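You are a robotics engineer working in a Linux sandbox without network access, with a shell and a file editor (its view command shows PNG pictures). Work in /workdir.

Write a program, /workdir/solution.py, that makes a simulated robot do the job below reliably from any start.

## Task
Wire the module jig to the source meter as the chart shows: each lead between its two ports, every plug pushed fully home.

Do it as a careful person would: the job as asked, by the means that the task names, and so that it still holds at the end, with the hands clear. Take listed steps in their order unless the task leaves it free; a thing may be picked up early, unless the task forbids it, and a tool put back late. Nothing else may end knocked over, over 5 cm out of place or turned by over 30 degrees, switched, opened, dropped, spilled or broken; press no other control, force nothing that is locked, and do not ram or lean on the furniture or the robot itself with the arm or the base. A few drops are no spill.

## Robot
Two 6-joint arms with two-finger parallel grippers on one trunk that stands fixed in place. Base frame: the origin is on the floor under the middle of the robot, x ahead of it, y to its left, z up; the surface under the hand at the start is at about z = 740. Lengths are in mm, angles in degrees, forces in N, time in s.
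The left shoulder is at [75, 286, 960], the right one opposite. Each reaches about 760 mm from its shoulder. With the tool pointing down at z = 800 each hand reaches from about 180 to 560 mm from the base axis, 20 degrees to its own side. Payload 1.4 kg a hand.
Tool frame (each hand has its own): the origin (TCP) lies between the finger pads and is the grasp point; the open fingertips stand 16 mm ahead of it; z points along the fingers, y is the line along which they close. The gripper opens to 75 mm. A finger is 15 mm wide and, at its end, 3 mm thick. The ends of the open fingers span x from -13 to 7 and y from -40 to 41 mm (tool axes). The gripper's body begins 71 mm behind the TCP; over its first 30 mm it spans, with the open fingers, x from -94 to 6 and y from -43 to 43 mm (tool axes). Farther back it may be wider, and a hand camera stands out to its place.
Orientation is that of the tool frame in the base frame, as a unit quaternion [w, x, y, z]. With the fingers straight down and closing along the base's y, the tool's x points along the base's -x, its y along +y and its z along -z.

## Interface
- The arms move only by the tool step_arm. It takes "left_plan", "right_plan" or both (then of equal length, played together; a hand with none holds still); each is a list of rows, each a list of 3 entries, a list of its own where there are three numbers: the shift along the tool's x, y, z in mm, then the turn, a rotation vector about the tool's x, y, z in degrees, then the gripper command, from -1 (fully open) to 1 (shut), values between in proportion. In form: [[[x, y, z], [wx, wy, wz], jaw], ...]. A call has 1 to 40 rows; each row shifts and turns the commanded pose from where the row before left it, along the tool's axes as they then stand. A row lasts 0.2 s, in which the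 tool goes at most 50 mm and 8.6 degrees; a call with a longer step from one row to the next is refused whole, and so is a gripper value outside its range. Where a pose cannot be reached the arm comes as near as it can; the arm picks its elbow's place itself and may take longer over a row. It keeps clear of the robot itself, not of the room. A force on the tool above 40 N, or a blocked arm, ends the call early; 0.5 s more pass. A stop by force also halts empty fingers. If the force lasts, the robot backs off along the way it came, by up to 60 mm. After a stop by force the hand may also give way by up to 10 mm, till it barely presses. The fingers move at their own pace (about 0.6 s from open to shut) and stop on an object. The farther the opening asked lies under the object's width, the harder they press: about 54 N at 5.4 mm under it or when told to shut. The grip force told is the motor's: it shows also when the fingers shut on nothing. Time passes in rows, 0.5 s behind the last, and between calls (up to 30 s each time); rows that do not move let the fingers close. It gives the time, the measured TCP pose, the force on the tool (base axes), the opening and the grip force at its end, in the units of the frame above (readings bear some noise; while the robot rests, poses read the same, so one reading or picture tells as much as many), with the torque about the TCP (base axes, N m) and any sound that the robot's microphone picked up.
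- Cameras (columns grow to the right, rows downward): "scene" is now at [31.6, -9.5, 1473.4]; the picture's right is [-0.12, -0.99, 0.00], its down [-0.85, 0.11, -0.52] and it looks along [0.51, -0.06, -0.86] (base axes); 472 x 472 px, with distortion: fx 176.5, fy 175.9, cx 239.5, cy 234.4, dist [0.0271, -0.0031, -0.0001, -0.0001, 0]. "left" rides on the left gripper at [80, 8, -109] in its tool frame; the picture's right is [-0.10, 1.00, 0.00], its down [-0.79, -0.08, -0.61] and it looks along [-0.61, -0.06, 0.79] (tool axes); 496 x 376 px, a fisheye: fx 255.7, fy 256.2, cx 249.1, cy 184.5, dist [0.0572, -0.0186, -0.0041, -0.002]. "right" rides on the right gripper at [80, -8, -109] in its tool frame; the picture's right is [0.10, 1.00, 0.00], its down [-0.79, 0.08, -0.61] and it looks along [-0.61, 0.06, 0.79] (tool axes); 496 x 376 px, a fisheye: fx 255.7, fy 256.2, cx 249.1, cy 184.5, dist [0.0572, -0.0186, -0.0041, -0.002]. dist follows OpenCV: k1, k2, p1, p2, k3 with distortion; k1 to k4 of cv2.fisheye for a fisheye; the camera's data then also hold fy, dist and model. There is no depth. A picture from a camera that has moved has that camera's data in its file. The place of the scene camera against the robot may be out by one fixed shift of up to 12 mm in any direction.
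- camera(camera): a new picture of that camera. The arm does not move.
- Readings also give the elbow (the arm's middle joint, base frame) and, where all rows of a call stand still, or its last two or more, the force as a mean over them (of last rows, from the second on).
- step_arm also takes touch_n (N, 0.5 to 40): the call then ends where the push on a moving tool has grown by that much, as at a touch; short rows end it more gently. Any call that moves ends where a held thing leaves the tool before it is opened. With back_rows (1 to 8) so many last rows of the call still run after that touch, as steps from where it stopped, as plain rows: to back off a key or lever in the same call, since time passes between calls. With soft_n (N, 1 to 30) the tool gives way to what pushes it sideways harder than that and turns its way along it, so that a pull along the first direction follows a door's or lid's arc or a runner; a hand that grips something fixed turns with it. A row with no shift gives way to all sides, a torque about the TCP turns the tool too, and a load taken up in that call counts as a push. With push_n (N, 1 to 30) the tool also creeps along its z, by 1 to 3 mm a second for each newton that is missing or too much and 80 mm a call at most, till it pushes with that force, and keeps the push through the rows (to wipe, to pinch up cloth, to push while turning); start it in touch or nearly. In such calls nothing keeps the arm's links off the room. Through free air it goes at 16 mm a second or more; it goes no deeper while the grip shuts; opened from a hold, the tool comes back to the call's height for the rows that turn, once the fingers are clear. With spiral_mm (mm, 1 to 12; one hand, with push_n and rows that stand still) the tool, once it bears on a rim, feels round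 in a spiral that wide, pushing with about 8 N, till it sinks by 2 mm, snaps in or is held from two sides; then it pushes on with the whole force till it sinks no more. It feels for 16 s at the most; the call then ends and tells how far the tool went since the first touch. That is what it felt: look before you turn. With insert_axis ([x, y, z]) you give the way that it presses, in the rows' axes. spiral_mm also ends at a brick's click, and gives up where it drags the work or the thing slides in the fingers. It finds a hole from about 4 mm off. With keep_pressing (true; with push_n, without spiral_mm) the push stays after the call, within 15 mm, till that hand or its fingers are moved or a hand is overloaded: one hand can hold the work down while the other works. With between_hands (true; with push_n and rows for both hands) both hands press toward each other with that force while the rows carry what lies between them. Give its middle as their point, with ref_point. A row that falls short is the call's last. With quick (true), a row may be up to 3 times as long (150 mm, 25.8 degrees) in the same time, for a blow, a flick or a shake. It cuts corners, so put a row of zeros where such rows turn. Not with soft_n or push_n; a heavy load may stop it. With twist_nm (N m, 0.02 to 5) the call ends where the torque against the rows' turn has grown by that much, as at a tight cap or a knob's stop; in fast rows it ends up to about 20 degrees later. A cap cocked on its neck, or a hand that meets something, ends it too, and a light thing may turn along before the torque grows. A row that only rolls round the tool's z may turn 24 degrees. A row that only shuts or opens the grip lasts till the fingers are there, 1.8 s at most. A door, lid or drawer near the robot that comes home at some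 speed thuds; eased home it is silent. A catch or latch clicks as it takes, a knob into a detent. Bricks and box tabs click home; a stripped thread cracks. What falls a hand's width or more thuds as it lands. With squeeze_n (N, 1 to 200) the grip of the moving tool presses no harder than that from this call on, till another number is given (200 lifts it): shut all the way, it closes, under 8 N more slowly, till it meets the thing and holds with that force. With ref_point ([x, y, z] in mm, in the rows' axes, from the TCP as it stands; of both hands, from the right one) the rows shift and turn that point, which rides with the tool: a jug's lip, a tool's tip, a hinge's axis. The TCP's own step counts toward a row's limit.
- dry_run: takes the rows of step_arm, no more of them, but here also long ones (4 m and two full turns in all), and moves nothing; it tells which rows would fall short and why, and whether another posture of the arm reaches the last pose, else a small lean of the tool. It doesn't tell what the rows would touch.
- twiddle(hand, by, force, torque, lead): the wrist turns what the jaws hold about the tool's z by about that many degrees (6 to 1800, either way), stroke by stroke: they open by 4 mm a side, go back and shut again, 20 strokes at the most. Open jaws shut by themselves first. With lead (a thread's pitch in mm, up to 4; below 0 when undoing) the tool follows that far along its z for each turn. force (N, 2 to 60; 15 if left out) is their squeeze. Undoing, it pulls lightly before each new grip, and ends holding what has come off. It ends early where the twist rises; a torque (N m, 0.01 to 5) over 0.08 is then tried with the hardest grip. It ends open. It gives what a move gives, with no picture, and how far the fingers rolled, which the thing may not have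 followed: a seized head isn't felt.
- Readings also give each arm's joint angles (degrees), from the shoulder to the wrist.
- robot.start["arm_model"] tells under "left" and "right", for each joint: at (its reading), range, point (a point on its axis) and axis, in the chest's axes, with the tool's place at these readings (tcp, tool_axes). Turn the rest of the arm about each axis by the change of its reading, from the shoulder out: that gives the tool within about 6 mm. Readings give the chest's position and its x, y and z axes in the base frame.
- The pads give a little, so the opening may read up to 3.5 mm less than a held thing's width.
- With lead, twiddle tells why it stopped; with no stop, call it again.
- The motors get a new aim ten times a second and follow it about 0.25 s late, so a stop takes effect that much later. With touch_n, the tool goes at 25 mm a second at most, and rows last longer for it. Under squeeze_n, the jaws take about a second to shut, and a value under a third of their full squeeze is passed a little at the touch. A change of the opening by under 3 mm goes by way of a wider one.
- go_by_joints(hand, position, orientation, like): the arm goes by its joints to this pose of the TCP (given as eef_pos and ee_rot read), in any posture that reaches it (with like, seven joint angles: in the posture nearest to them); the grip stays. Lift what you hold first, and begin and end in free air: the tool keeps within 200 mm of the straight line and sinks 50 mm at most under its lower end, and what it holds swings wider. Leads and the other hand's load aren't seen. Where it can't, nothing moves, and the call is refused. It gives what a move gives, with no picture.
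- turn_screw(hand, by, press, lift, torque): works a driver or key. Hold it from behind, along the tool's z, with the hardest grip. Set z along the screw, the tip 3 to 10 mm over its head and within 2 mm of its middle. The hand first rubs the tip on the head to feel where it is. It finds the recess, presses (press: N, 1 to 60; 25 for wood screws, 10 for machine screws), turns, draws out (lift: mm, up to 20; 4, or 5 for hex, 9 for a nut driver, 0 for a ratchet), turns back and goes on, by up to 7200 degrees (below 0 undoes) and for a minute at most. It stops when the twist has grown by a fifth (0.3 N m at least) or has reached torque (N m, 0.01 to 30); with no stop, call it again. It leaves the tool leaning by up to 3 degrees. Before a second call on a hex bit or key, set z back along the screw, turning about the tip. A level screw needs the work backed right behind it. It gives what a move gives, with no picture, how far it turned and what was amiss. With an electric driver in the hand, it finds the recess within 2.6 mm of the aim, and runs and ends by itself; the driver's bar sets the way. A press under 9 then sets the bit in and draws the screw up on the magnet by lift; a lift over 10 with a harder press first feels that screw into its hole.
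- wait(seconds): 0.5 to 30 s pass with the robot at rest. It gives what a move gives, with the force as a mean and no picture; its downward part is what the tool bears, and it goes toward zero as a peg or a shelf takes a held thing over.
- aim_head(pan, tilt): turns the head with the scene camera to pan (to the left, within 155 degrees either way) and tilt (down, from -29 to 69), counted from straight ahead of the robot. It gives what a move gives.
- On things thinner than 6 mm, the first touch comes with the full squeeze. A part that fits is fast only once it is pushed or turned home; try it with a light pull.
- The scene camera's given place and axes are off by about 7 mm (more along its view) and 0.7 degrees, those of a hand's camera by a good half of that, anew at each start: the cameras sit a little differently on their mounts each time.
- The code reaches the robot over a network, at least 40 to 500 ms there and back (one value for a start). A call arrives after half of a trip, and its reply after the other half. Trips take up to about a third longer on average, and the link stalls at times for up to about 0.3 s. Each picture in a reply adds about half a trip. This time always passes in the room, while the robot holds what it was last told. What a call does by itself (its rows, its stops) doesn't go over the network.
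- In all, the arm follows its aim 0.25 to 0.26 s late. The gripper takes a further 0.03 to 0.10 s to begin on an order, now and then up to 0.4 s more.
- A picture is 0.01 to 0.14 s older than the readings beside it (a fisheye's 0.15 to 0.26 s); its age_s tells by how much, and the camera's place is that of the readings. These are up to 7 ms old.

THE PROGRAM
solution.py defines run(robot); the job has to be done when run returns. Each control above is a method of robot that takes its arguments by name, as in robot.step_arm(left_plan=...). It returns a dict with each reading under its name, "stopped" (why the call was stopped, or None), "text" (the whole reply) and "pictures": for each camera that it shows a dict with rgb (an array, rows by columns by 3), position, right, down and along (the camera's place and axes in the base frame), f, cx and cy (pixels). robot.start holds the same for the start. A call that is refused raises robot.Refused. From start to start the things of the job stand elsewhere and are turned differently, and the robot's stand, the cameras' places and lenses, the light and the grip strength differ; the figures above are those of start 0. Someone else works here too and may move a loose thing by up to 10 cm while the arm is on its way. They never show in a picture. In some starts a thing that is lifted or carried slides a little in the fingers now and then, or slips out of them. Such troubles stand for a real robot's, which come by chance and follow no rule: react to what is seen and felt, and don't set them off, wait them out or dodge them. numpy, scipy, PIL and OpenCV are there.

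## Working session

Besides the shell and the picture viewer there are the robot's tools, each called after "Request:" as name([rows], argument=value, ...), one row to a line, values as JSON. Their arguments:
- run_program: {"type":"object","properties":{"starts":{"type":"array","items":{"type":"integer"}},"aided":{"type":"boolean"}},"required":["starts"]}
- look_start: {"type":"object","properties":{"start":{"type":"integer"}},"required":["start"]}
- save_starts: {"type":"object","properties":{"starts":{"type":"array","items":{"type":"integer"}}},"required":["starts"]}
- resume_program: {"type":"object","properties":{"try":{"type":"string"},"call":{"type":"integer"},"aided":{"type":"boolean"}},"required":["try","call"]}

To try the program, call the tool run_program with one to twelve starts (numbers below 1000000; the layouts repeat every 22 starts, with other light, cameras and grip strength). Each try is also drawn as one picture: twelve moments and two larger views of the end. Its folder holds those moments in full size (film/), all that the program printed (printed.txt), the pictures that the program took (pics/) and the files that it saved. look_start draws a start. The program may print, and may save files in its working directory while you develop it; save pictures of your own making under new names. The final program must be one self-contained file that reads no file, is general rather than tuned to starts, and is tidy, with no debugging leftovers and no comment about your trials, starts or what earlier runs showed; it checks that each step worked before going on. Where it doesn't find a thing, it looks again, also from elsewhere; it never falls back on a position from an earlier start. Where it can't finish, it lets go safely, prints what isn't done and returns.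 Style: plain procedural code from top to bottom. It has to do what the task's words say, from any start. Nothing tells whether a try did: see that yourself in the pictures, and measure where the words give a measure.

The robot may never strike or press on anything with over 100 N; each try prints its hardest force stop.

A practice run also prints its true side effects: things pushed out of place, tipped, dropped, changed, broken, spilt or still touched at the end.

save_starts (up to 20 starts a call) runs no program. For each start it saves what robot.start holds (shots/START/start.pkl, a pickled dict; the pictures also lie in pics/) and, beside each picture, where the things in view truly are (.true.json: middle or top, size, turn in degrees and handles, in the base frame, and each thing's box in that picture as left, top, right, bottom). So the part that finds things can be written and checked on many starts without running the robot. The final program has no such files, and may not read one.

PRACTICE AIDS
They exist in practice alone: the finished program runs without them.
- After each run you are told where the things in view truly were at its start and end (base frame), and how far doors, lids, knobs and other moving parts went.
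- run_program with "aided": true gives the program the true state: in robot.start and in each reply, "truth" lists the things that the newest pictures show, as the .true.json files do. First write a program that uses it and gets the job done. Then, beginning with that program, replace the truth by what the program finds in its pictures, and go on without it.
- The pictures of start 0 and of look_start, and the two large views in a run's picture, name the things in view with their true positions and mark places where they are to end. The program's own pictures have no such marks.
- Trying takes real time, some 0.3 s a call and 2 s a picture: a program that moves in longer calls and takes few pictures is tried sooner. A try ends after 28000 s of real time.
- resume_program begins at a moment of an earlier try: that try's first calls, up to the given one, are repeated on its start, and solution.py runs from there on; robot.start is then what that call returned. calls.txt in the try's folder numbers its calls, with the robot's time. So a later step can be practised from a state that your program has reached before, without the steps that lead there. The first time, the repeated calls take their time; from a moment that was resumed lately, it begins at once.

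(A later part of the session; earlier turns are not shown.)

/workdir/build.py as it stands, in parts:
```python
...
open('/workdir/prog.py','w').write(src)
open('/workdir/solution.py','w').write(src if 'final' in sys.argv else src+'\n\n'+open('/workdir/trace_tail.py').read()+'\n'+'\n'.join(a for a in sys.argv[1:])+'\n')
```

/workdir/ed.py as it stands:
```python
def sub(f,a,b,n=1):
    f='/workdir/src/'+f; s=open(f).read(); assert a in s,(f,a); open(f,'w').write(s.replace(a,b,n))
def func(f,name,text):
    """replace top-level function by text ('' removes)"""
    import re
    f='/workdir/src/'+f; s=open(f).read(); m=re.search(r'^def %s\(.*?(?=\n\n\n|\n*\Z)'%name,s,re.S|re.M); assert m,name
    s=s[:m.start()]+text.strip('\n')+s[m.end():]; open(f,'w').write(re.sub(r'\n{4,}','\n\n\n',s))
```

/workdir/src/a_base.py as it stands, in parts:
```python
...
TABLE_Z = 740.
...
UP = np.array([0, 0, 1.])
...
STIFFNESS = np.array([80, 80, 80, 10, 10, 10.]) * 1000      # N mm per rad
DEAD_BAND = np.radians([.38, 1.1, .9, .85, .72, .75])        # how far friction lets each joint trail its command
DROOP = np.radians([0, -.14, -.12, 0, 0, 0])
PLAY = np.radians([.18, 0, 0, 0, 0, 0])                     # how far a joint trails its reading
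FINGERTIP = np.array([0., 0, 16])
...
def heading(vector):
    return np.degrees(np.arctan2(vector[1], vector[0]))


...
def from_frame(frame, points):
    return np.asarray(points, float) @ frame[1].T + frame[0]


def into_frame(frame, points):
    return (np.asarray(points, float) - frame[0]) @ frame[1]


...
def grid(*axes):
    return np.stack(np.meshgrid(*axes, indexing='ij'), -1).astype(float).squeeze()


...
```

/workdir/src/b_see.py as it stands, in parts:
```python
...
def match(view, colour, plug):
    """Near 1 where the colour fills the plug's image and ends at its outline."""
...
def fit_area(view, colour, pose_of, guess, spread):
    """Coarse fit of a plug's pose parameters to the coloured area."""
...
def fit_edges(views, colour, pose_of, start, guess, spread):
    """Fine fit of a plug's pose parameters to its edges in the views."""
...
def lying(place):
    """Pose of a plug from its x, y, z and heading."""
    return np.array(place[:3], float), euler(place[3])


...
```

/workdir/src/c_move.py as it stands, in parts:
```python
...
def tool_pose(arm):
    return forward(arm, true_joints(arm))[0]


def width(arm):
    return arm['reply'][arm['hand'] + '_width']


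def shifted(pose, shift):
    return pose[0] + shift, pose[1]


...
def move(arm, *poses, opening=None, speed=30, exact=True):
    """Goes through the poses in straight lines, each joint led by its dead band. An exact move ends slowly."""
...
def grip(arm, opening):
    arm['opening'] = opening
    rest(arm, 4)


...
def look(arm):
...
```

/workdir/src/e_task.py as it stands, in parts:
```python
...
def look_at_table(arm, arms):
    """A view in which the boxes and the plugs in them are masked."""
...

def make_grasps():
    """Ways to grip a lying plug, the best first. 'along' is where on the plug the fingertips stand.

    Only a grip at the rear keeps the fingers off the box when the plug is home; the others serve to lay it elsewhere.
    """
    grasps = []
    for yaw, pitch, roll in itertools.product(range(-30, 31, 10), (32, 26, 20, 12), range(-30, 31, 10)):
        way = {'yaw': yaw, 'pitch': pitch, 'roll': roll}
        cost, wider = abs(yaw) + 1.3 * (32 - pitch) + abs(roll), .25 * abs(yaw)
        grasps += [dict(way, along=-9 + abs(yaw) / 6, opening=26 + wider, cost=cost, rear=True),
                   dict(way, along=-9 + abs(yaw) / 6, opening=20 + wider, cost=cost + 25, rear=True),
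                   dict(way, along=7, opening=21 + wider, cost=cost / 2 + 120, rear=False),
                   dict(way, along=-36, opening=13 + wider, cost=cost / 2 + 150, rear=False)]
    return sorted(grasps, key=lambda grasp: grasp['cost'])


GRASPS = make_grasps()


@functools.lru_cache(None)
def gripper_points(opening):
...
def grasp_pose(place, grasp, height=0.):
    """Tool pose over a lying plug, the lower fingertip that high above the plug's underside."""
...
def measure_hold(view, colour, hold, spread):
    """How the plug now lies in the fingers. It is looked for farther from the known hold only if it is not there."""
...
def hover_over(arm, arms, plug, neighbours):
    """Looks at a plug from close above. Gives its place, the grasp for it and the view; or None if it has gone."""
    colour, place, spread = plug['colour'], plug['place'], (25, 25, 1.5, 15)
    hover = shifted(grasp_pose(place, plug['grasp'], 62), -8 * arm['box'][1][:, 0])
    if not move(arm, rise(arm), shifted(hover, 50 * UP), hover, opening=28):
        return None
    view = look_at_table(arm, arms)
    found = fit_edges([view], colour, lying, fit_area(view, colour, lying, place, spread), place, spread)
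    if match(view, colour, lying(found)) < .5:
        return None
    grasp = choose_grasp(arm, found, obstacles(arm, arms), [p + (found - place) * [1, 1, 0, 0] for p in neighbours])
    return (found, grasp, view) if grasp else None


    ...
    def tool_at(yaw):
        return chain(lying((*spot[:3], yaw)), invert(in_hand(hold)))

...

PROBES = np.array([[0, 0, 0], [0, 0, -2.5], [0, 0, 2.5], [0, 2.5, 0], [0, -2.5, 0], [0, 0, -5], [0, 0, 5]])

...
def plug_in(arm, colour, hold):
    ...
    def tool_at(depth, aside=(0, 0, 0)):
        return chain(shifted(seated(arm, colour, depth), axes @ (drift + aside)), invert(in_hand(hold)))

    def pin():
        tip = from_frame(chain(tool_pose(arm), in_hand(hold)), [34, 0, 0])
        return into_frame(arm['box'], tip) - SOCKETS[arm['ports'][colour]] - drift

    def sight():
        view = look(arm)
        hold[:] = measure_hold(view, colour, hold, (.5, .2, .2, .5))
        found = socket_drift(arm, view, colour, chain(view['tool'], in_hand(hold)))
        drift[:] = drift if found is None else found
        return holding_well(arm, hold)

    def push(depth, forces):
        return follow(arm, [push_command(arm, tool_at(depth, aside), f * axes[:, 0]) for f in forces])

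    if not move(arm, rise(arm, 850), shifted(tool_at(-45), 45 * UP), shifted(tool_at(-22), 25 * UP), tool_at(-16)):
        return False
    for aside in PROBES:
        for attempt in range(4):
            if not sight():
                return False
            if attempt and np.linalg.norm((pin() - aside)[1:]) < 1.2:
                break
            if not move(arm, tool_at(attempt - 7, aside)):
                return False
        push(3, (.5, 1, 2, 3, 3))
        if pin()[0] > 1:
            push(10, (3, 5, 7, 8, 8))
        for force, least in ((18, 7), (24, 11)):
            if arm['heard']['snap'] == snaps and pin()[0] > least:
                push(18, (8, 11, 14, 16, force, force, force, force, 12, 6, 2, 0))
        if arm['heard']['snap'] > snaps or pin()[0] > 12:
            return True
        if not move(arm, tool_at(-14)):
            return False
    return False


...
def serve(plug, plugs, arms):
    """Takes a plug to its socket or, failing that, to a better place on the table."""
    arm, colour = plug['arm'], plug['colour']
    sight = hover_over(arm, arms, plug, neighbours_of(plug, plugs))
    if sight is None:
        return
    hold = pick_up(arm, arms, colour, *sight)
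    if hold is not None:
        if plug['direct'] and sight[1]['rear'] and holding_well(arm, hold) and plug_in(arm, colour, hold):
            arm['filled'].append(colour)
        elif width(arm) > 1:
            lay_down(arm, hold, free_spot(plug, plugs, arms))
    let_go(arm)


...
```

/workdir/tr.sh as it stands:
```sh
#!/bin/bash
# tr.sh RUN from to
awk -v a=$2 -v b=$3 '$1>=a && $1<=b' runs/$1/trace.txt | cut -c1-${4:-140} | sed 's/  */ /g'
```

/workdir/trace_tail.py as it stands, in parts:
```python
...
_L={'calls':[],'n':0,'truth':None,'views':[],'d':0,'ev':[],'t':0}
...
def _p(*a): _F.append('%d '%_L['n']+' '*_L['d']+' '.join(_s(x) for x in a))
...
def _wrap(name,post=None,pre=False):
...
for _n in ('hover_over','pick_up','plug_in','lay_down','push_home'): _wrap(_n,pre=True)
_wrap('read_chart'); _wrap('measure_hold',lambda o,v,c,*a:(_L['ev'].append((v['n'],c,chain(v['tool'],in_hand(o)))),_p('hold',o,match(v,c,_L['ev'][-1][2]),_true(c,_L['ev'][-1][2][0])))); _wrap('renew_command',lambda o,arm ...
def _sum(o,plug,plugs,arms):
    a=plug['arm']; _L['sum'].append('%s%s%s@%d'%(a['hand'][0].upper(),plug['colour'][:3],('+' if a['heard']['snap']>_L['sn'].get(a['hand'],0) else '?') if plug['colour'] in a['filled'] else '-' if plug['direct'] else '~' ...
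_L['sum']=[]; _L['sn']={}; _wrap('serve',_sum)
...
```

```bash
cd /workdir && ./tr.sh 015_start1 113 124 | grep -v "fit\|survey\|hover"; ./tr.sh 015_start3 181 194 | grep -v "survey\|hover"; ./tr.sh 015_start3 223 244 | grep -v "survey"; python lg.py 015_start3 f 183 187 191 225 229 233 239 243 413
```

```text
116 pick_up L red [357.1 227.7 748.9 110.2] {-30 32 -30 -4.00 33.50 60.00 True} #116 t=217
121 grip 0 0.00 38.60
122 pick_up -> None
123 grip 18 18.10 0.00
184 fit 1 [383.0 -138.3 747.2 260.7] 0.81 err [1.9 -3.7 0.2] tilt 90 tipz 802.72
184 pick_up R blue [383.0 -138.3 747.2 260.7] {30 32 0 -4.00 33.50 30.00 True} #184 t=340
186 fit 1 [383.7 -138.7 746.9 260.8] 0.77 err [2.2 -2.9 -0.1] tilt 90 tipz 761.50
186 fit 2 [383.0 -137.6 747.7 260.7] 0.76 err [1.2 -3.9 0.7] tilt 90 tipz 761.50
186 fit 1 [383.2 -137.5 747.7 260.8] 0.76 err [1.1 -3.7 0.7] tilt 90 tipz 761.50
188 fit 1 [383.4 -137.8 747.7 259.6] 0.96 err [1.5 -3.4 0.7] tilt 90 tipz 742.23
189 !! None ['heard: thud']
189 grip 0 2.10 57.70
191 hold [15.0 0.0 -4.0 32.3] 0.27 [406.0 -151.0 762.0 -65.1 81.0]
191 pick_up -> [15.0 0.0 -4.0 32.3]
191 lay_down R [15.0 0.0 -4.0 32.3] [345.7 -289.2 746.5 -80.0] t=350
192 lay_down -> None
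193 grip 18 17.90 0.00
224 hover_over L {red L [334.9 163.9 747.0 101.1] {-30 32 0 -4.00 33.50 30.00 True} True 106.89} t=414
226 fit 1 [333.7 164.2 748.5 102.5] 0.96 err [1.1 4.2 1.5] tilt 90 tipz 799.95
226 hover_over -> ([333.7 164.2 748.5 102.5] {-30 26 0 -4.00 33.50 37.80 True} #226)
226 pick_up L red [333.7 164.2 748.5 102.5] {-30 26 0 -4.00 33.50 37.80 True} #226 t=422
228 fit 1 [333.3 164.6 748.2 104.7] 0.95 err [0.8 4.7 1.2] tilt 90 tipz 758.11
228 fit 2 [333.3 164.0 748.6 103.6] 0.95 err [0.2 4.8 1.6] tilt 90 tipz 758.11
228 fit 1 [333.1 164.0 748.6 104.3] 0.95 err [0.3 5.0 1.6] tilt 90 tipz 758.11
230 fit 1 [332.6 163.8 748.6 105.0] 0.81 err [-0.1 4.5 1.6] tilt 90 tipz 741.17
231 grip 0 2.30 57.70
233 hold [16.1 -0.1 0.7 25.5] 0.44 [331.0 188.0 773.0 114.3 87.0]
233 pick_up -> [16.1 -0.1 0.7 25.5]
233 lay_down L [16.1 -0.1 0.7 25.5] [366.3 295.2 746.9 80.0] t=432
234 lay_down -> None
235 grip 18 18.20 0.10
242 hover_over L {red L [466.7 193.6 747.0 38.2] {-20 32 -30 -5.67 31.00 50.00 True} True 135.02} t=452
244 fit 1 [466.6 193.7 747.0 38.2] 0.00 err [-29.2 -28.3 -49.0] tilt 73 tipz 806.99
244 hover_over -> None
```

View /workdir/tmp/a.png

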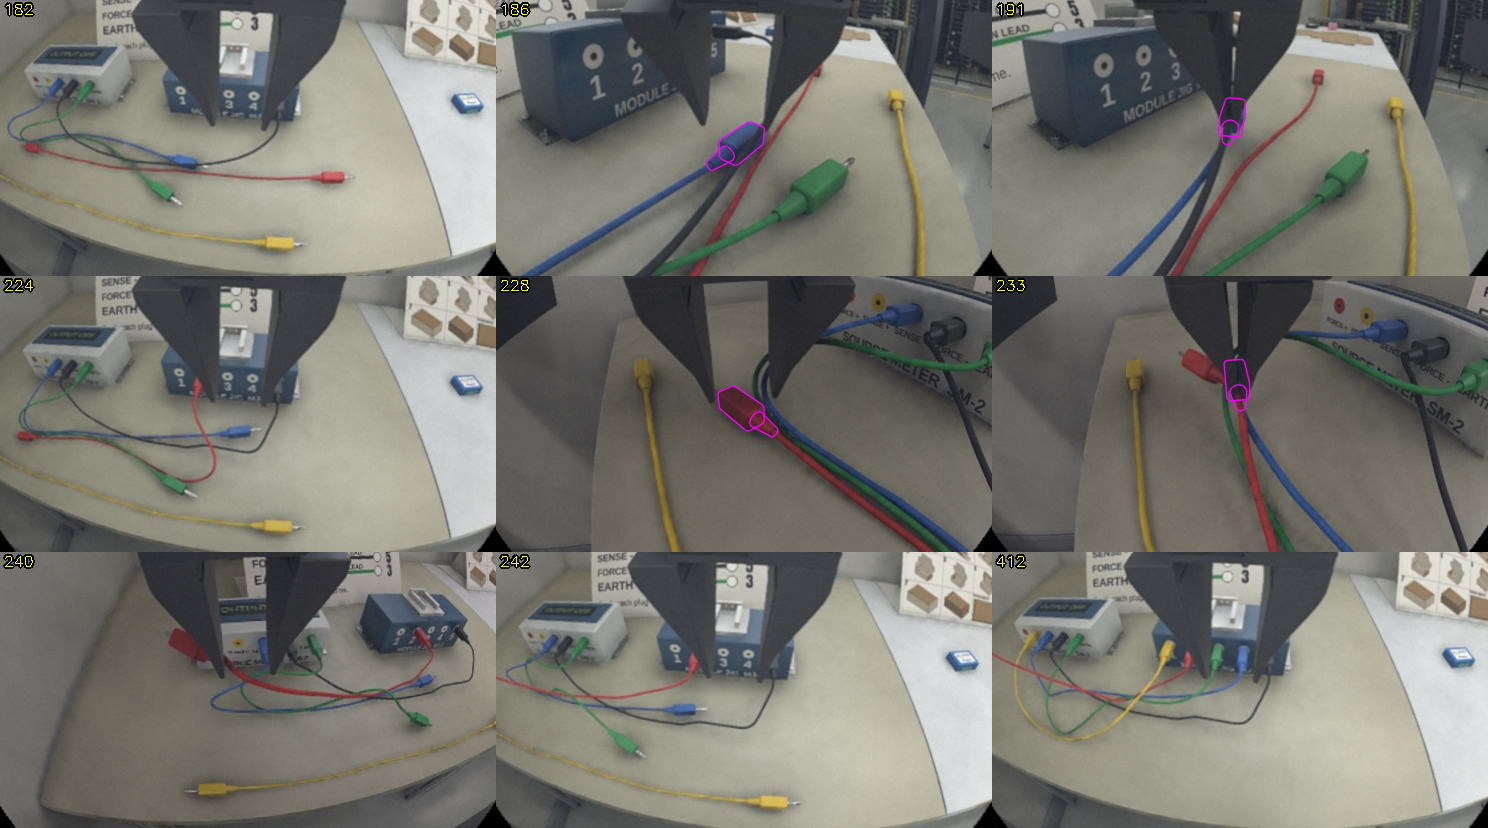

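```bash
cd /workdir
python - <<'E'
from ed import *
C='c_move.py'; T='e_task.py'
sub('a_base.py','[.38, 1.1, .9, .85, .72, .75])        #','[.38, 1.3, 1, .82, .55, .6])          #')
sub('a_base.py','[0, -.14, -.12, 0, 0, 0]','[0, -.2, -.1, 0, 0, 0]')
func(T,'make_grasps','''
def make_grasps():
    """Ways to take a lying plug, the best first. 'along' is where on the plug the fingertips come down.

    Only a grip at the rear keeps the fingers off the box when the plug is home; the others serve to lay it elsewhere.
    Fingers that come down askew do so at the middle, lest they squeeze the plug out, and slide back once it has turned.
    """
    grasps = []
    for yaw, pitch, roll in itertools.product(range(-30, 31, 10), (32, 26, 20, 12), range(-30, 31, 10)):
        way = {'yaw': yaw, 'pitch': pitch, 'roll': roll, 'rear': False, 'shut': 7}
        cost = abs(yaw) + 1.3 * (32 - pitch) + abs(roll) * (.7 + abs(roll) / 30 + abs(yaw) / 25)
        along, wider = REAR if abs(yaw) < 15 else 2, .25 * abs(yaw)
        grasps += [dict(way, along=along, opening=26 + wider, cost=cost, rear=True),
                   dict(way, along=along, opening=20 + wider, cost=cost + 25, rear=True),
                   dict(way, along=9, opening=21 + wider, cost=cost + 100),
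                   dict(way, along=-2, opening=22 + wider, cost=cost + 120, yaw=yaw + 180)]
        if abs(yaw) < 15:
            grasps.append(dict(way, along=-24, opening=17, cost=cost + 130, shut=4.5))
    return sorted(grasps, key=lambda grasp: grasp['cost'])
''')
sub(T,"def make_grasps","REAR = -9.\n\n\ndef make_grasps")
func(T,'pick_up','''
def refit(view, colour, place, spread):
    return fit_edges([view], colour, lying, fit_area(view, colour, lying, place, spread), place, spread)


def come_down(arm, arms, colour, place, grasp, first_view):
    """Steers the open fingers down around a lying plug by sight. Gives the plug's place, or None."""
    if not move(arm, grasp_pose(place, grasp, 20), opening=grasp['opening']):
        return None
    view = look_at_table(arm, arms)
    place = refit(view, colour, place, (8, 8, .2, 5))
    place = fit_edges([first_view, view], colour, lying, place, place, (8, 8, 3, 5))
    place[2] = max(place[2], TABLE_Z + 6.5)
    place = fit_edges([view], colour, lying, place, place, (5, 5, .05, 1))
    if match(view, colour, lying(place)) < .45:
        return None
    via = [grasp_pose(place, grasp, 16)]
    for _ in range(3):
        if not move(arm, *via, grasp_pose(place, grasp, -2), speed=6):
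            return None
        view = look_at_table(arm, arms)
        place = refit(view, colour, place, (4, 4, .1, 4))
        miss = (grasp_pose(place, grasp)[0] - view['tool'][0]) @ lying(place)[1]
        if abs(miss[0]) < 5 and abs(miss[1]) < 4 and miss[2] > -7:
            break
        via = [shifted(tool_pose(arm), 4 * UP), grasp_pose(place, grasp, 3 - min(miss[2], 0))]
    return place


def cage(arm, place, grasp):
    """Closes the fingers till they all but touch the plug; higher up if a cable gets in between."""
    for height in (5, 8, None):
        grip(arm, 15.2)
        if arm['reply'][arm['hand'] + '_finger_force'] < 6:
            return True
        grip(arm, grasp['opening'])
        if height is None or not move(arm, grasp_pose(place, grasp, height)):
            return False


def pick_up(arm, arms, colour, place, grasp, first_view):
    """Grips a lying plug and lifts it. Gives how it is held, or None."""
    place = come_down(arm, arms, colour, place, grasp, first_view)
    if place is None or not cage(arm, place, grasp):
        return None
    if grasp['rear'] and grasp['along'] != REAR:
        place = refit(look_at_table(arm, arms), colour, place + [0, 0, 0, .8 * grasp['yaw']], (5, 5, .1, 8))
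        slide = REAR - into_frame(lying(place), from_frame(tool_pose(arm), FINGERTIP))[0]
        move(arm, shifted(tool_pose(arm), slide * lying(place)[1][:, 0]))
    grip(arm, grasp['shut'])
    tool = tool_pose(arm)
    if not move(arm, shifted(tool, 25 * UP), speed=12, exact=False) or not holding(arm):
        return None
    if width(arm) > 14.6:
        move(arm, tool, speed=10)
        return None
    tips = into_frame(lying(place), from_frame(tool, FINGERTIP))
    hold = np.array([-tips[0], 0, min(-tips[2], 4.3), heading(-tool[1][2, ::-2])])
    return measure_hold(look(arm), colour, hold, (5, .5, .7, 1.5)) if grasp['rear'] else hold


def holding(arm):
    return width(arm) > arm['opening'] + 1
''')
sub(T,"found = fit_edges([view], colour, lying, fit_area(view, colour, lying, place, spread), place, spread)\n    if","found = refit(view, colour, place, (25, 25, 1.5, 15))\n    if")
sub(T,"colour, place, spread = plug['colour'], plug['place'], (25, 25, 1.5, 15)","colour, place = plug['colour'], plug['place']")
sub(T,"elif width(arm) > 1:","elif holding(arm):")
sub(T,"PROBES = np.array([[0, 0, 0], [0, 0, -2.5], [0, 0, 2.5], [0, 2.5, 0], [0, -2.5, 0], [0, 0, -5], [0, 0, 5]])",'''def next_probe(misses):
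    """The likeliest place of the hole, given the places where the pin met the rim."""
    spots = grid([0], np.arange(-4, 4.1, .5), np.arange(-7, 7.1, .5)).reshape(-1, 3)
    chance = np.exp(-((spots[:, 1:] / [1.4, 2.4]) ** 2).sum(1) / 2)
    for miss in misses:
        chance *= 1 - .85 * np.exp(-(np.linalg.norm((spots - miss)[:, 1:], axis=1) / 1.7) ** 4)
    return spots[chance.argmax()]''')
s=open('src/'+T).read(); i=s.index("    for aside in PROBES:"); j=s.index("        for force, least in")
s=s[:i]+'''    misses, trim = [], np.zeros(3)
    for _ in range(9):
        aside = next_probe(misses)
        if not all(sight() and move(arm, tool_at(depth, aside + trim)) for depth in (-5, 3)) or not sight():
            return False
        misses.append(pin() * [0, 1, 1])
        trim += .6 * (aside - misses[-1])
        push(6, (1, 2, 3, 3))
        push(10, (3, 5, 7, 8, 8))
'''+s[j:]
s=s.replace("move(arm, tool_at(-14))","move(arm, tool_at(-10))")
open('src/'+T,'w').write(s)
s=open('trace_tail.py').read().replace("_wrap('read_chart');","_wrap('read_chart'); _wrap('next_probe',lambda o,m:(_p('probe',o,m[-1:]),_L.__setitem__('np',len(m)+1)));").replace("'%s%s%s@%d'%(","'%s%s%s%d@%d'%(").replace("else '~',_L['n']))","else '~',_L.pop('np',0),_L['n']))")
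open('trace_tail.py','w').write(s)
E
grep renew runs/015_start10/trace.txt | cut -c1-200; python build.py "ROUNDS=16" && python -c "import prog"
```

```text
714  renew time: 1181.3
801 renew time: 1320.2
807 renew time: 1332.4
```

Request:
run_program(starts=[0,1,3,19], aided=true)

```text
start 0: the program ran to its end; ended at 902 s after 443 calls; force stops 0; side effects: none; picture: runs/016_start0/film.png
truly, at the start (base frame, mm): red lead middle [473.0, -157.0, 743.0]; red plug middle [498.0, 102.0, 747.0], turned -99.0 degrees; red plug middle [447.0, -416.0, 747.0], turned 83.0 degrees; yellow lead middle [356.0, 18.0, 743.0]; yellow plug middle [359.0, 273.0, 747.0], turned -89.0 degrees; yellow plug middle [332.0, -235.0, 747.0], turned 120.0 degrees; blue lead middle [471.0, -37.0, 743.0]; blue plug middle [504.0, 221.0, 747.0], turned -118.0 degrees; blue plug middle [441.0, -295.0, 747.0], turned 83.0 degrees; black lead middle [342.0, -78.0, 743.0]; black plug middle [324.0, 175.0, 747.0], turned -108.0 degrees; black plug middle [353.0, -328.0, 747.0], turned 44.0 degrees; green lead middle [507.0, 55.0, 743.0]; green plug middle [518.0, 315.0, 747.0], turned -84.0 degrees; green plug middle [496.0, -205.0, 747.0], turned 88.0 degrees
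truly, at the end (base frame, mm): red lead middle [479.0, -145.0, 756.0]; red plug middle [439.0, 26.0, 750.0], turned -136.0 degrees; red plug middle [525.0, -197.0, 796.0], turned 62.0 degrees; yellow lead middle [469.0, -8.0, 790.0]; yellow plug middle [520.0, 141.0, 796.0], turned -86.0 degrees; yellow plug middle [525.0, -157.0, 796.0], turned 112.0 degrees; blue lead middle [459.0, -80.0, 760.0]; blue plug middle [525.0, 103.0, 796.0], turned -169.0 degrees; blue plug middle [525.0, -277.0, 796.0], turned -79.0 degrees; black lead middle [436.0, -129.0, 771.0]; black plug middle [522.0, 63.0, 796.0], turned -88.0 degrees; black plug middle [525.0, -317.0, 796.0], turned -94.0 degrees; green lead middle [447.0, -72.0, 762.0]; green plug middle [525.0, 23.0, 796.0], turned -88.0 degrees; green plug middle [525.0, -237.0, 796.0], turned -90.0 degrees
filled [['green', 'blue', 'yellow', 'black'], ['green', 'blue', 'red', 'yellow', 'black']]
Lgre+1@70 Rgre+1@99 Lblu+1@126 Rblu+1@153 Rred+2@188 Lyel?4@243 Ryel+2@278 Lred~0@286 Lbla-0@307 Lred~0@315 Rbla+2@350 Lred~0@358 Lred~0@366 Lbla?3@412 Lred~0@420 Lred~0@428 t=901 OUT: red(439,26,750) yel(520,141,796) bla(522,63,796)

start 1: the program ran to its end; ended at 902 s after 505 calls; force stops 0; side effects: none; picture: runs/016_start1/film.png
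truly, at the start (base frame, mm): red lead middle [362.0, -30.0, 743.0]; red plug middle [362.0, 230.0, 747.0], turned -91.0 degrees; red plug middle [359.0, -290.0, 747.0], turned 88.0 degrees; yellow lead middle [280.0, 49.0, 743.0]; yellow plug middle [287.0, 309.0, 747.0], turned -93.0 degrees; yellow plug middle [271.0, -211.0, 747.0], turned 86.0 degrees; blue lead middle [419.0, 93.0, 743.0]; blue plug middle [430.0, 352.0, 747.0], turned -92.0 degrees; blue plug middle [406.0, -167.0, 747.0], turned 88.0 degrees; black lead middle [400.0, -5.0, 743.0]; black plug middle [379.0, 252.0, 747.0], turned -72.0 degrees; black plug middle [392.0, -265.0, 747.0], turned 88.0 degrees; green lead middle [343.0, 98.0, 743.0]; green plug middle [347.0, 358.0, 747.0], turned -92.0 degrees; green plug middle [339.0, -162.0, 747.0], turned 89.0 degrees
truly, at the end (base frame, mm): red lead middle [391.0, 86.0, 770.0]; red plug middle [475.0, 283.0, 796.0], turned 82.0 degrees; red plug middle [475.0, -97.0, 796.0], turned 136.0 degrees; yellow lead middle [359.0, 91.0, 767.0]; yellow plug middle [475.0, 243.0, 796.0], turned 139.0 degrees; yellow plug middle [475.0, -57.0, 796.0], turned -146.0 degrees; blue lead middle [392.0, 14.0, 764.0]; blue plug middle [475.0, 203.0, 796.0], turned 164.0 degrees; blue plug middle [475.0, -177.0, 796.0], turned 86.0 degrees; black lead middle [392.0, -26.0, 763.0]; black plug middle [475.0, 163.0, 796.0], turned -101.0 degrees; black plug middle [475.0, -217.0, 796.0], turned -119.0 degrees; green lead middle [354.0, -2.0, 764.0]; green plug middle [475.0, 123.0, 796.0], turned 109.0 degrees; green plug middle [475.0, -137.0, 796.0], turned 84.0 degrees
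filled [['blue', 'black', 'green', 'red', 'yellow'], ['blue', 'red', 'black', 'green', 'yellow']]
Lblu+1@72 Rblu+1@101 Lbla+3@152 Rred+1@179 Rbla+1@206 Lred-9@301 Lgre+3@346 Rgre+1@373 Lred+3@416 Ryel+1@445 Lyel+3@490 t=901 OUT:

start 3: the program ran to its end; ended at 1574 s after 921 calls; force stops 0; side effects: none; picture: runs/016_start3/film.png
truly, at the start (base frame, mm): red lead middle [370.0, -94.0, 743.0]; red plug middle [359.0, 166.0, 747.0], turned -77.0 degrees; red plug middle [380.0, -353.0, 747.0], turned 91.0 degrees; yellow lead middle [282.0, -17.0, 743.0]; yellow plug middle [282.0, 243.0, 747.0], turned -91.0 degrees; yellow plug middle [281.0, -277.0, 747.0], turned 88.0 degrees; blue lead middle [402.0, 111.0, 743.0]; blue plug middle [401.0, 367.0, 747.0], turned -156.0 degrees; blue plug middle [390.0, -146.0, 747.0], turned 85.0 degrees; black lead middle [419.0, -10.0, 743.0]; black plug middle [438.0, 250.0, 747.0], turned -92.0 degrees; black plug middle [398.0, -269.0, 747.0], turned 85.0 degrees; green lead middle [404.0, 131.0, 744.0]; green plug middle [449.0, 386.0, 747.0], turned -120.0 degrees; green plug middle [338.0, -119.0, 747.0], turned -119.0 degrees
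truly, at the end (base frame, mm): red lead middle [389.0, 38.0, 775.0]; red plug middle [475.0, 233.0, 796.0], turned 17.0 degrees; red plug middle [475.0, -147.0, 796.0], turned 100.0 degrees; yellow lead middle [360.0, 41.0, 766.0]; yellow plug middle [475.0, 193.0, 796.0], turned -103.0 degrees; yellow plug middle [475.0, -107.0, 796.0], turned 98.0 degrees; blue lead middle [382.0, -6.0, 763.0]; blue plug middle [475.0, 153.0, 796.0], turned 175.0 degrees; blue plug middle [475.0, -187.0, 796.0], turned -91.0 degrees; black lead middle [412.0, -90.0, 775.0]; black plug middle [474.0, 113.0, 796.0], turned 100.0 degrees; black plug middle [475.0, -267.0, 796.0], turned 97.0 degrees; green lead middle [373.0, -98.0, 758.0]; green plug middle [475.0, 73.0, 796.0], turned -123.0 degrees; green plug middle [389.0, -346.0, 747.0], turned 158.0 degrees
filled [['green', 'black', 'blue', 'red', 'yellow'], ['black', 'blue', 'red', 'yellow']]
Lgre+1@70 Lbla+1@97 Rbla+1@126 Lblu+3@169 Rblu+1@201 Rred+1@228 Lred+2@265 Rgre-9@359 Rgre-9@451 Ryel+1@478 Lyel+2@515 Rgre-9@607 Rgre-9@699 Rgre-9@791 Rgre-9@887 Rgre-0@906 t=1573 OUT: gre(389,-346,747)

start 19: the program ran to its end; ended at 1332 s after 771 calls; force stops 0; side effects: none; picture: runs/016_start19/film.png
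truly, at the start (base frame, mm): red lead middle [470.0, -118.0, 743.0]; red plug middle [425.0, 137.0, 747.0], turned 101.0 degrees; red plug middle [525.0, -372.0, 747.0], turned 116.0 degrees; yellow lead middle [451.0, 105.0, 744.0]; yellow plug middle [406.0, 361.0, 747.0], turned -75.0 degrees; yellow plug middle [520.0, -145.0, 747.0], turned -69.0 degrees; blue lead middle [440.0, -18.0, 743.0]; blue plug middle [437.0, 241.0, 747.0], turned 88.0 degrees; blue plug middle [448.0, -278.0, 747.0], turned 62.0 degrees; black lead middle [464.0, -143.0, 743.0]; black plug middle [475.0, 116.0, 747.0], turned -48.0 degrees; black plug middle [458.0, -403.0, 747.0], turned 45.0 degrees; green lead middle [498.0, -20.0, 743.0]; green plug middle [501.0, 240.0, 747.0], turned -91.0 degrees; green plug middle [494.0, -280.0, 747.0], turned -98.0 degrees
truly, at the end (base frame, mm): red lead middle [451.0, 47.0, 765.0]; red plug middle [525.0, 233.0, 796.0], turned 90.0 degrees; red plug middle [525.0, -147.0, 796.0], turned -107.0 degrees; yellow lead middle [445.0, 61.0, 770.0]; yellow plug middle [525.0, 193.0, 796.0], turned -87.0 degrees; yellow plug middle [525.0, -107.0, 796.0], turned 156.0 degrees; blue lead middle [450.0, -34.0, 762.0]; blue plug middle [524.0, 153.0, 796.0], turned 73.0 degrees; blue plug middle [525.0, -227.0, 796.0], turned -134.0 degrees; black lead middle [451.0, -77.0, 756.0]; black plug middle [525.0, 113.0, 796.0], turned -122.0 degrees; black plug middle [525.0, -267.0, 796.0], turned -121.0 degrees; green lead middle [442.0, -15.0, 772.0]; green plug middle [520.0, 73.0, 795.0], turned -151.0 degrees; green plug middle [525.0, -187.0, 796.0], turned 109.0 degrees
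filled [['black', 'yellow', 'red', 'blue', 'green'], ['green', 'black', 'blue', 'yellow', 'red']]
Rgre+2@85 Lgre~0@104 Rbla+3@151 Lbla+1@180 Lblu-0@199 Rblu+1@228 Ryel+1@259 Rred+1@288 Lyel+2@323 Lred-9@417 Lgre-0@439 Lred+1@468 Lblu-9@560 Lgre-9@652 Lblu+2@687 Lgre?6@757 t=1332 OUT: gre(520,73,795)
```

```bash
cd /workdir && grep -h "digits\|read_chart" runs/016_start3/trace.txt; ./tr.sh 016_start3 186 201 | grep -v "survey\|hover\|pick_up\|drift"; cat > t15.py <<'E'
import sys,re,numpy as np
# per probe: true pin tip offset at contact
for run in sys.argv[1:]:
    T=open(f'runs/{run}/trace.txt').read().split('\n'); out=None
    for l in T:
        if re.search(r'plug_in [LR]',l): out=run[9:]+' '+' '.join(l.split()[0:1]+l.split()[2:-1]); k=0; P=[]
        elif ' probe ' in l: k=0
        elif ' hold ' in l and out:
            k+=1
            if k==3:
                v=[float(x) for x in re.findall(r'-?\d+\.\d+',l)]; x,y,z,yaw,tilt=v[-5:]
                P.append('(%d,%d,%d)'%((x+34-491+25)%50-25,(y-3+5)%10-5,z-796))
        elif 'plug_in ->' in l:
            if len(P)>1: print(out,''.join(P),'tilt',tilt,l.split()[-1])
            out=None
E
python t15.py 016_start{0,1,19}
```

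```text
44 digits ([1.0 0.0 3.0 4.0 2.0] [94.0 90.4 93.9 91.9 94.4])
44 read_chart -> {1 0 3 4 2}
186 fit 1 [388.3 -150.3 748.9 285.0] 0.72 err [-1.2 -5.6 1.9] tilt 91 tipz 746.93
188 grip 7 13.30 52.60
190 hold [13.7 0.1 0.1 32.9] 0.78 [397.0 -151.0 770.0 -69.2 90.0]
190 plug_in R blue [13.7 0.1 0.1 32.9] t=350
191 tool [-67.7 -2.9 18.1] [7.5 -2.3 3.4] 13.30 [0.3 8.5 1.8]
191 probe [0.0 0.0 0.0] ()
192 hold [13.7 0.1 0.2 32.7] 0.44 [446.0 -185.0 802.0 1.8 92.0]
193 tool [-56.3 -3.6 18.5] [7.5 -2.1 3.5] 13.30 [-4.5 7.2 1.0]
194 hold [13.7 0.1 0.2 32.5] 0.39 [457.0 -185.0 802.0 3.7 92.0]
195 tool [-55.6 -4.4 15.7] [7.3 -0.3 3.7] 13.30 [-3.3 8.0 0.1]
196 hold [13.7 0.1 0.2 32.4] 0.45 [457.0 -186.0 798.0 1.8 90.0]
197 tool [-54.2 -5.3 16.3] [7.2 0.2 3.6] 13.30 [-9.1 6.3 0.6]
198 tool [-44.2 -6.0 15.2] [6.9 -0.9 3.1] 13.30 [-7.7 5.8 -4.2]
199 !! None ['heard: snap']
199 tool [-38.0 -5.6 13.7] [6.9 -0.9 3.0] 13.30 [-1.7 7.3 0.0]
199 plug_in -> True
200 grip 24.30 24.40 0.20
0 169 R red [10.5 0.1 3.5 31.0] (0,-3,-2)(3,0,1) tilt 88.0 True
0 204 L yellow [9.4 -0.6 3.4 31.0] (0,1,2)(9,-1,5)(11,-1,5)(10,0,1) tilt 87.0 True
0 259 R yellow [5.3 -0.2 3.8 30.9] (0,-2,-4)(1,0,1) tilt 87.0 True
0 331 R black [9.3 -0.5 3.7 31.9] (0,0,-3)(3,-1,0) tilt 89.0 True
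0 384 L black [5.0 -0.0 3.4 33.0] (0,-3,-3)(0,3,-1)(1,-1,1) tilt 90.0 True
1 125 L black [10.8 0.1 -3.8 31.7] (0,1,-5)(0,1,-3)(0,1,2) tilt 89.0 True
1 224 L red [9.0 -0.0 3.9 26.9] (1,0,-2)(0,0,-3)(0,-1,0)(0,-1,-2)(0,-1,-4)(0,2,0)(0,1,-3)(0,1,-5)(0,0,-1) tilt 80.0 False
1 319 L green [8.3 0.1 3.4 31.8] (0,2,-3)(0,3,-1)(1,1,1) tilt 89.0 True
1 389 L red [7.8 -0.1 3.6 31.3] (0,2,-4)(0,1,-1)(1,0,1) tilt 89.0 True
1 463 L yellow [5.8 -0.1 4.0 32.0] (0,1,-6)(0,4,-1)(2,0,1) tilt 90.0 True
19 65 R green [12.8 0.1 2.6 32.4] (0,-1,1)(0,-1,2) tilt 93.0 True
19 124 R black [11.2 -0.5 3.7 31.7] (0,-1,-4)(0,1,-1)(4,0,1) tilt 88.0 True
19 304 L yellow [7.6 -0.1 4.2 30.6] (0,2,0)(1,0,1) tilt 89.0 True
19 341 L red [4.7 -0.3 -1.1 25.8] (1,0,8)(1,0,7)(1,1,5)(1,1,8)(1,0,10)(1,-1,6)(1,-2,10)(1,0,4)(1,2,9) tilt 102.0 False
19 484 L blue [16.6 -0.5 3.3 19.4] (0,2,-4)(0,1,-2)(0,4,-3)(0,3,-5)(0,3,-2)(0,1,-7)(0,1,0)(0,0,-5)(0,1,-1) tilt 81.0 False
19 576 L green [11.4 0.0 0.7 31.1] (0,-2,7)(0,-4,7)(0,1,3)(0,1,8)(0,-3,4)(0,3,6)(0,-3,4)(0,0,6)(0,0,3) tilt 98.0 False
19 668 L blue [9.0 0.2 1.9 33.0] (0,-5,4)(0,0,4) tilt 88.0 True
19 705 L green [10.7 -0.4 -6.3 26.3] (0,-1,8)(0,0,8)(0,-4,6)(0,-2,7)(0,-3,7)(1,1,4) tilt 86.0 True
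```

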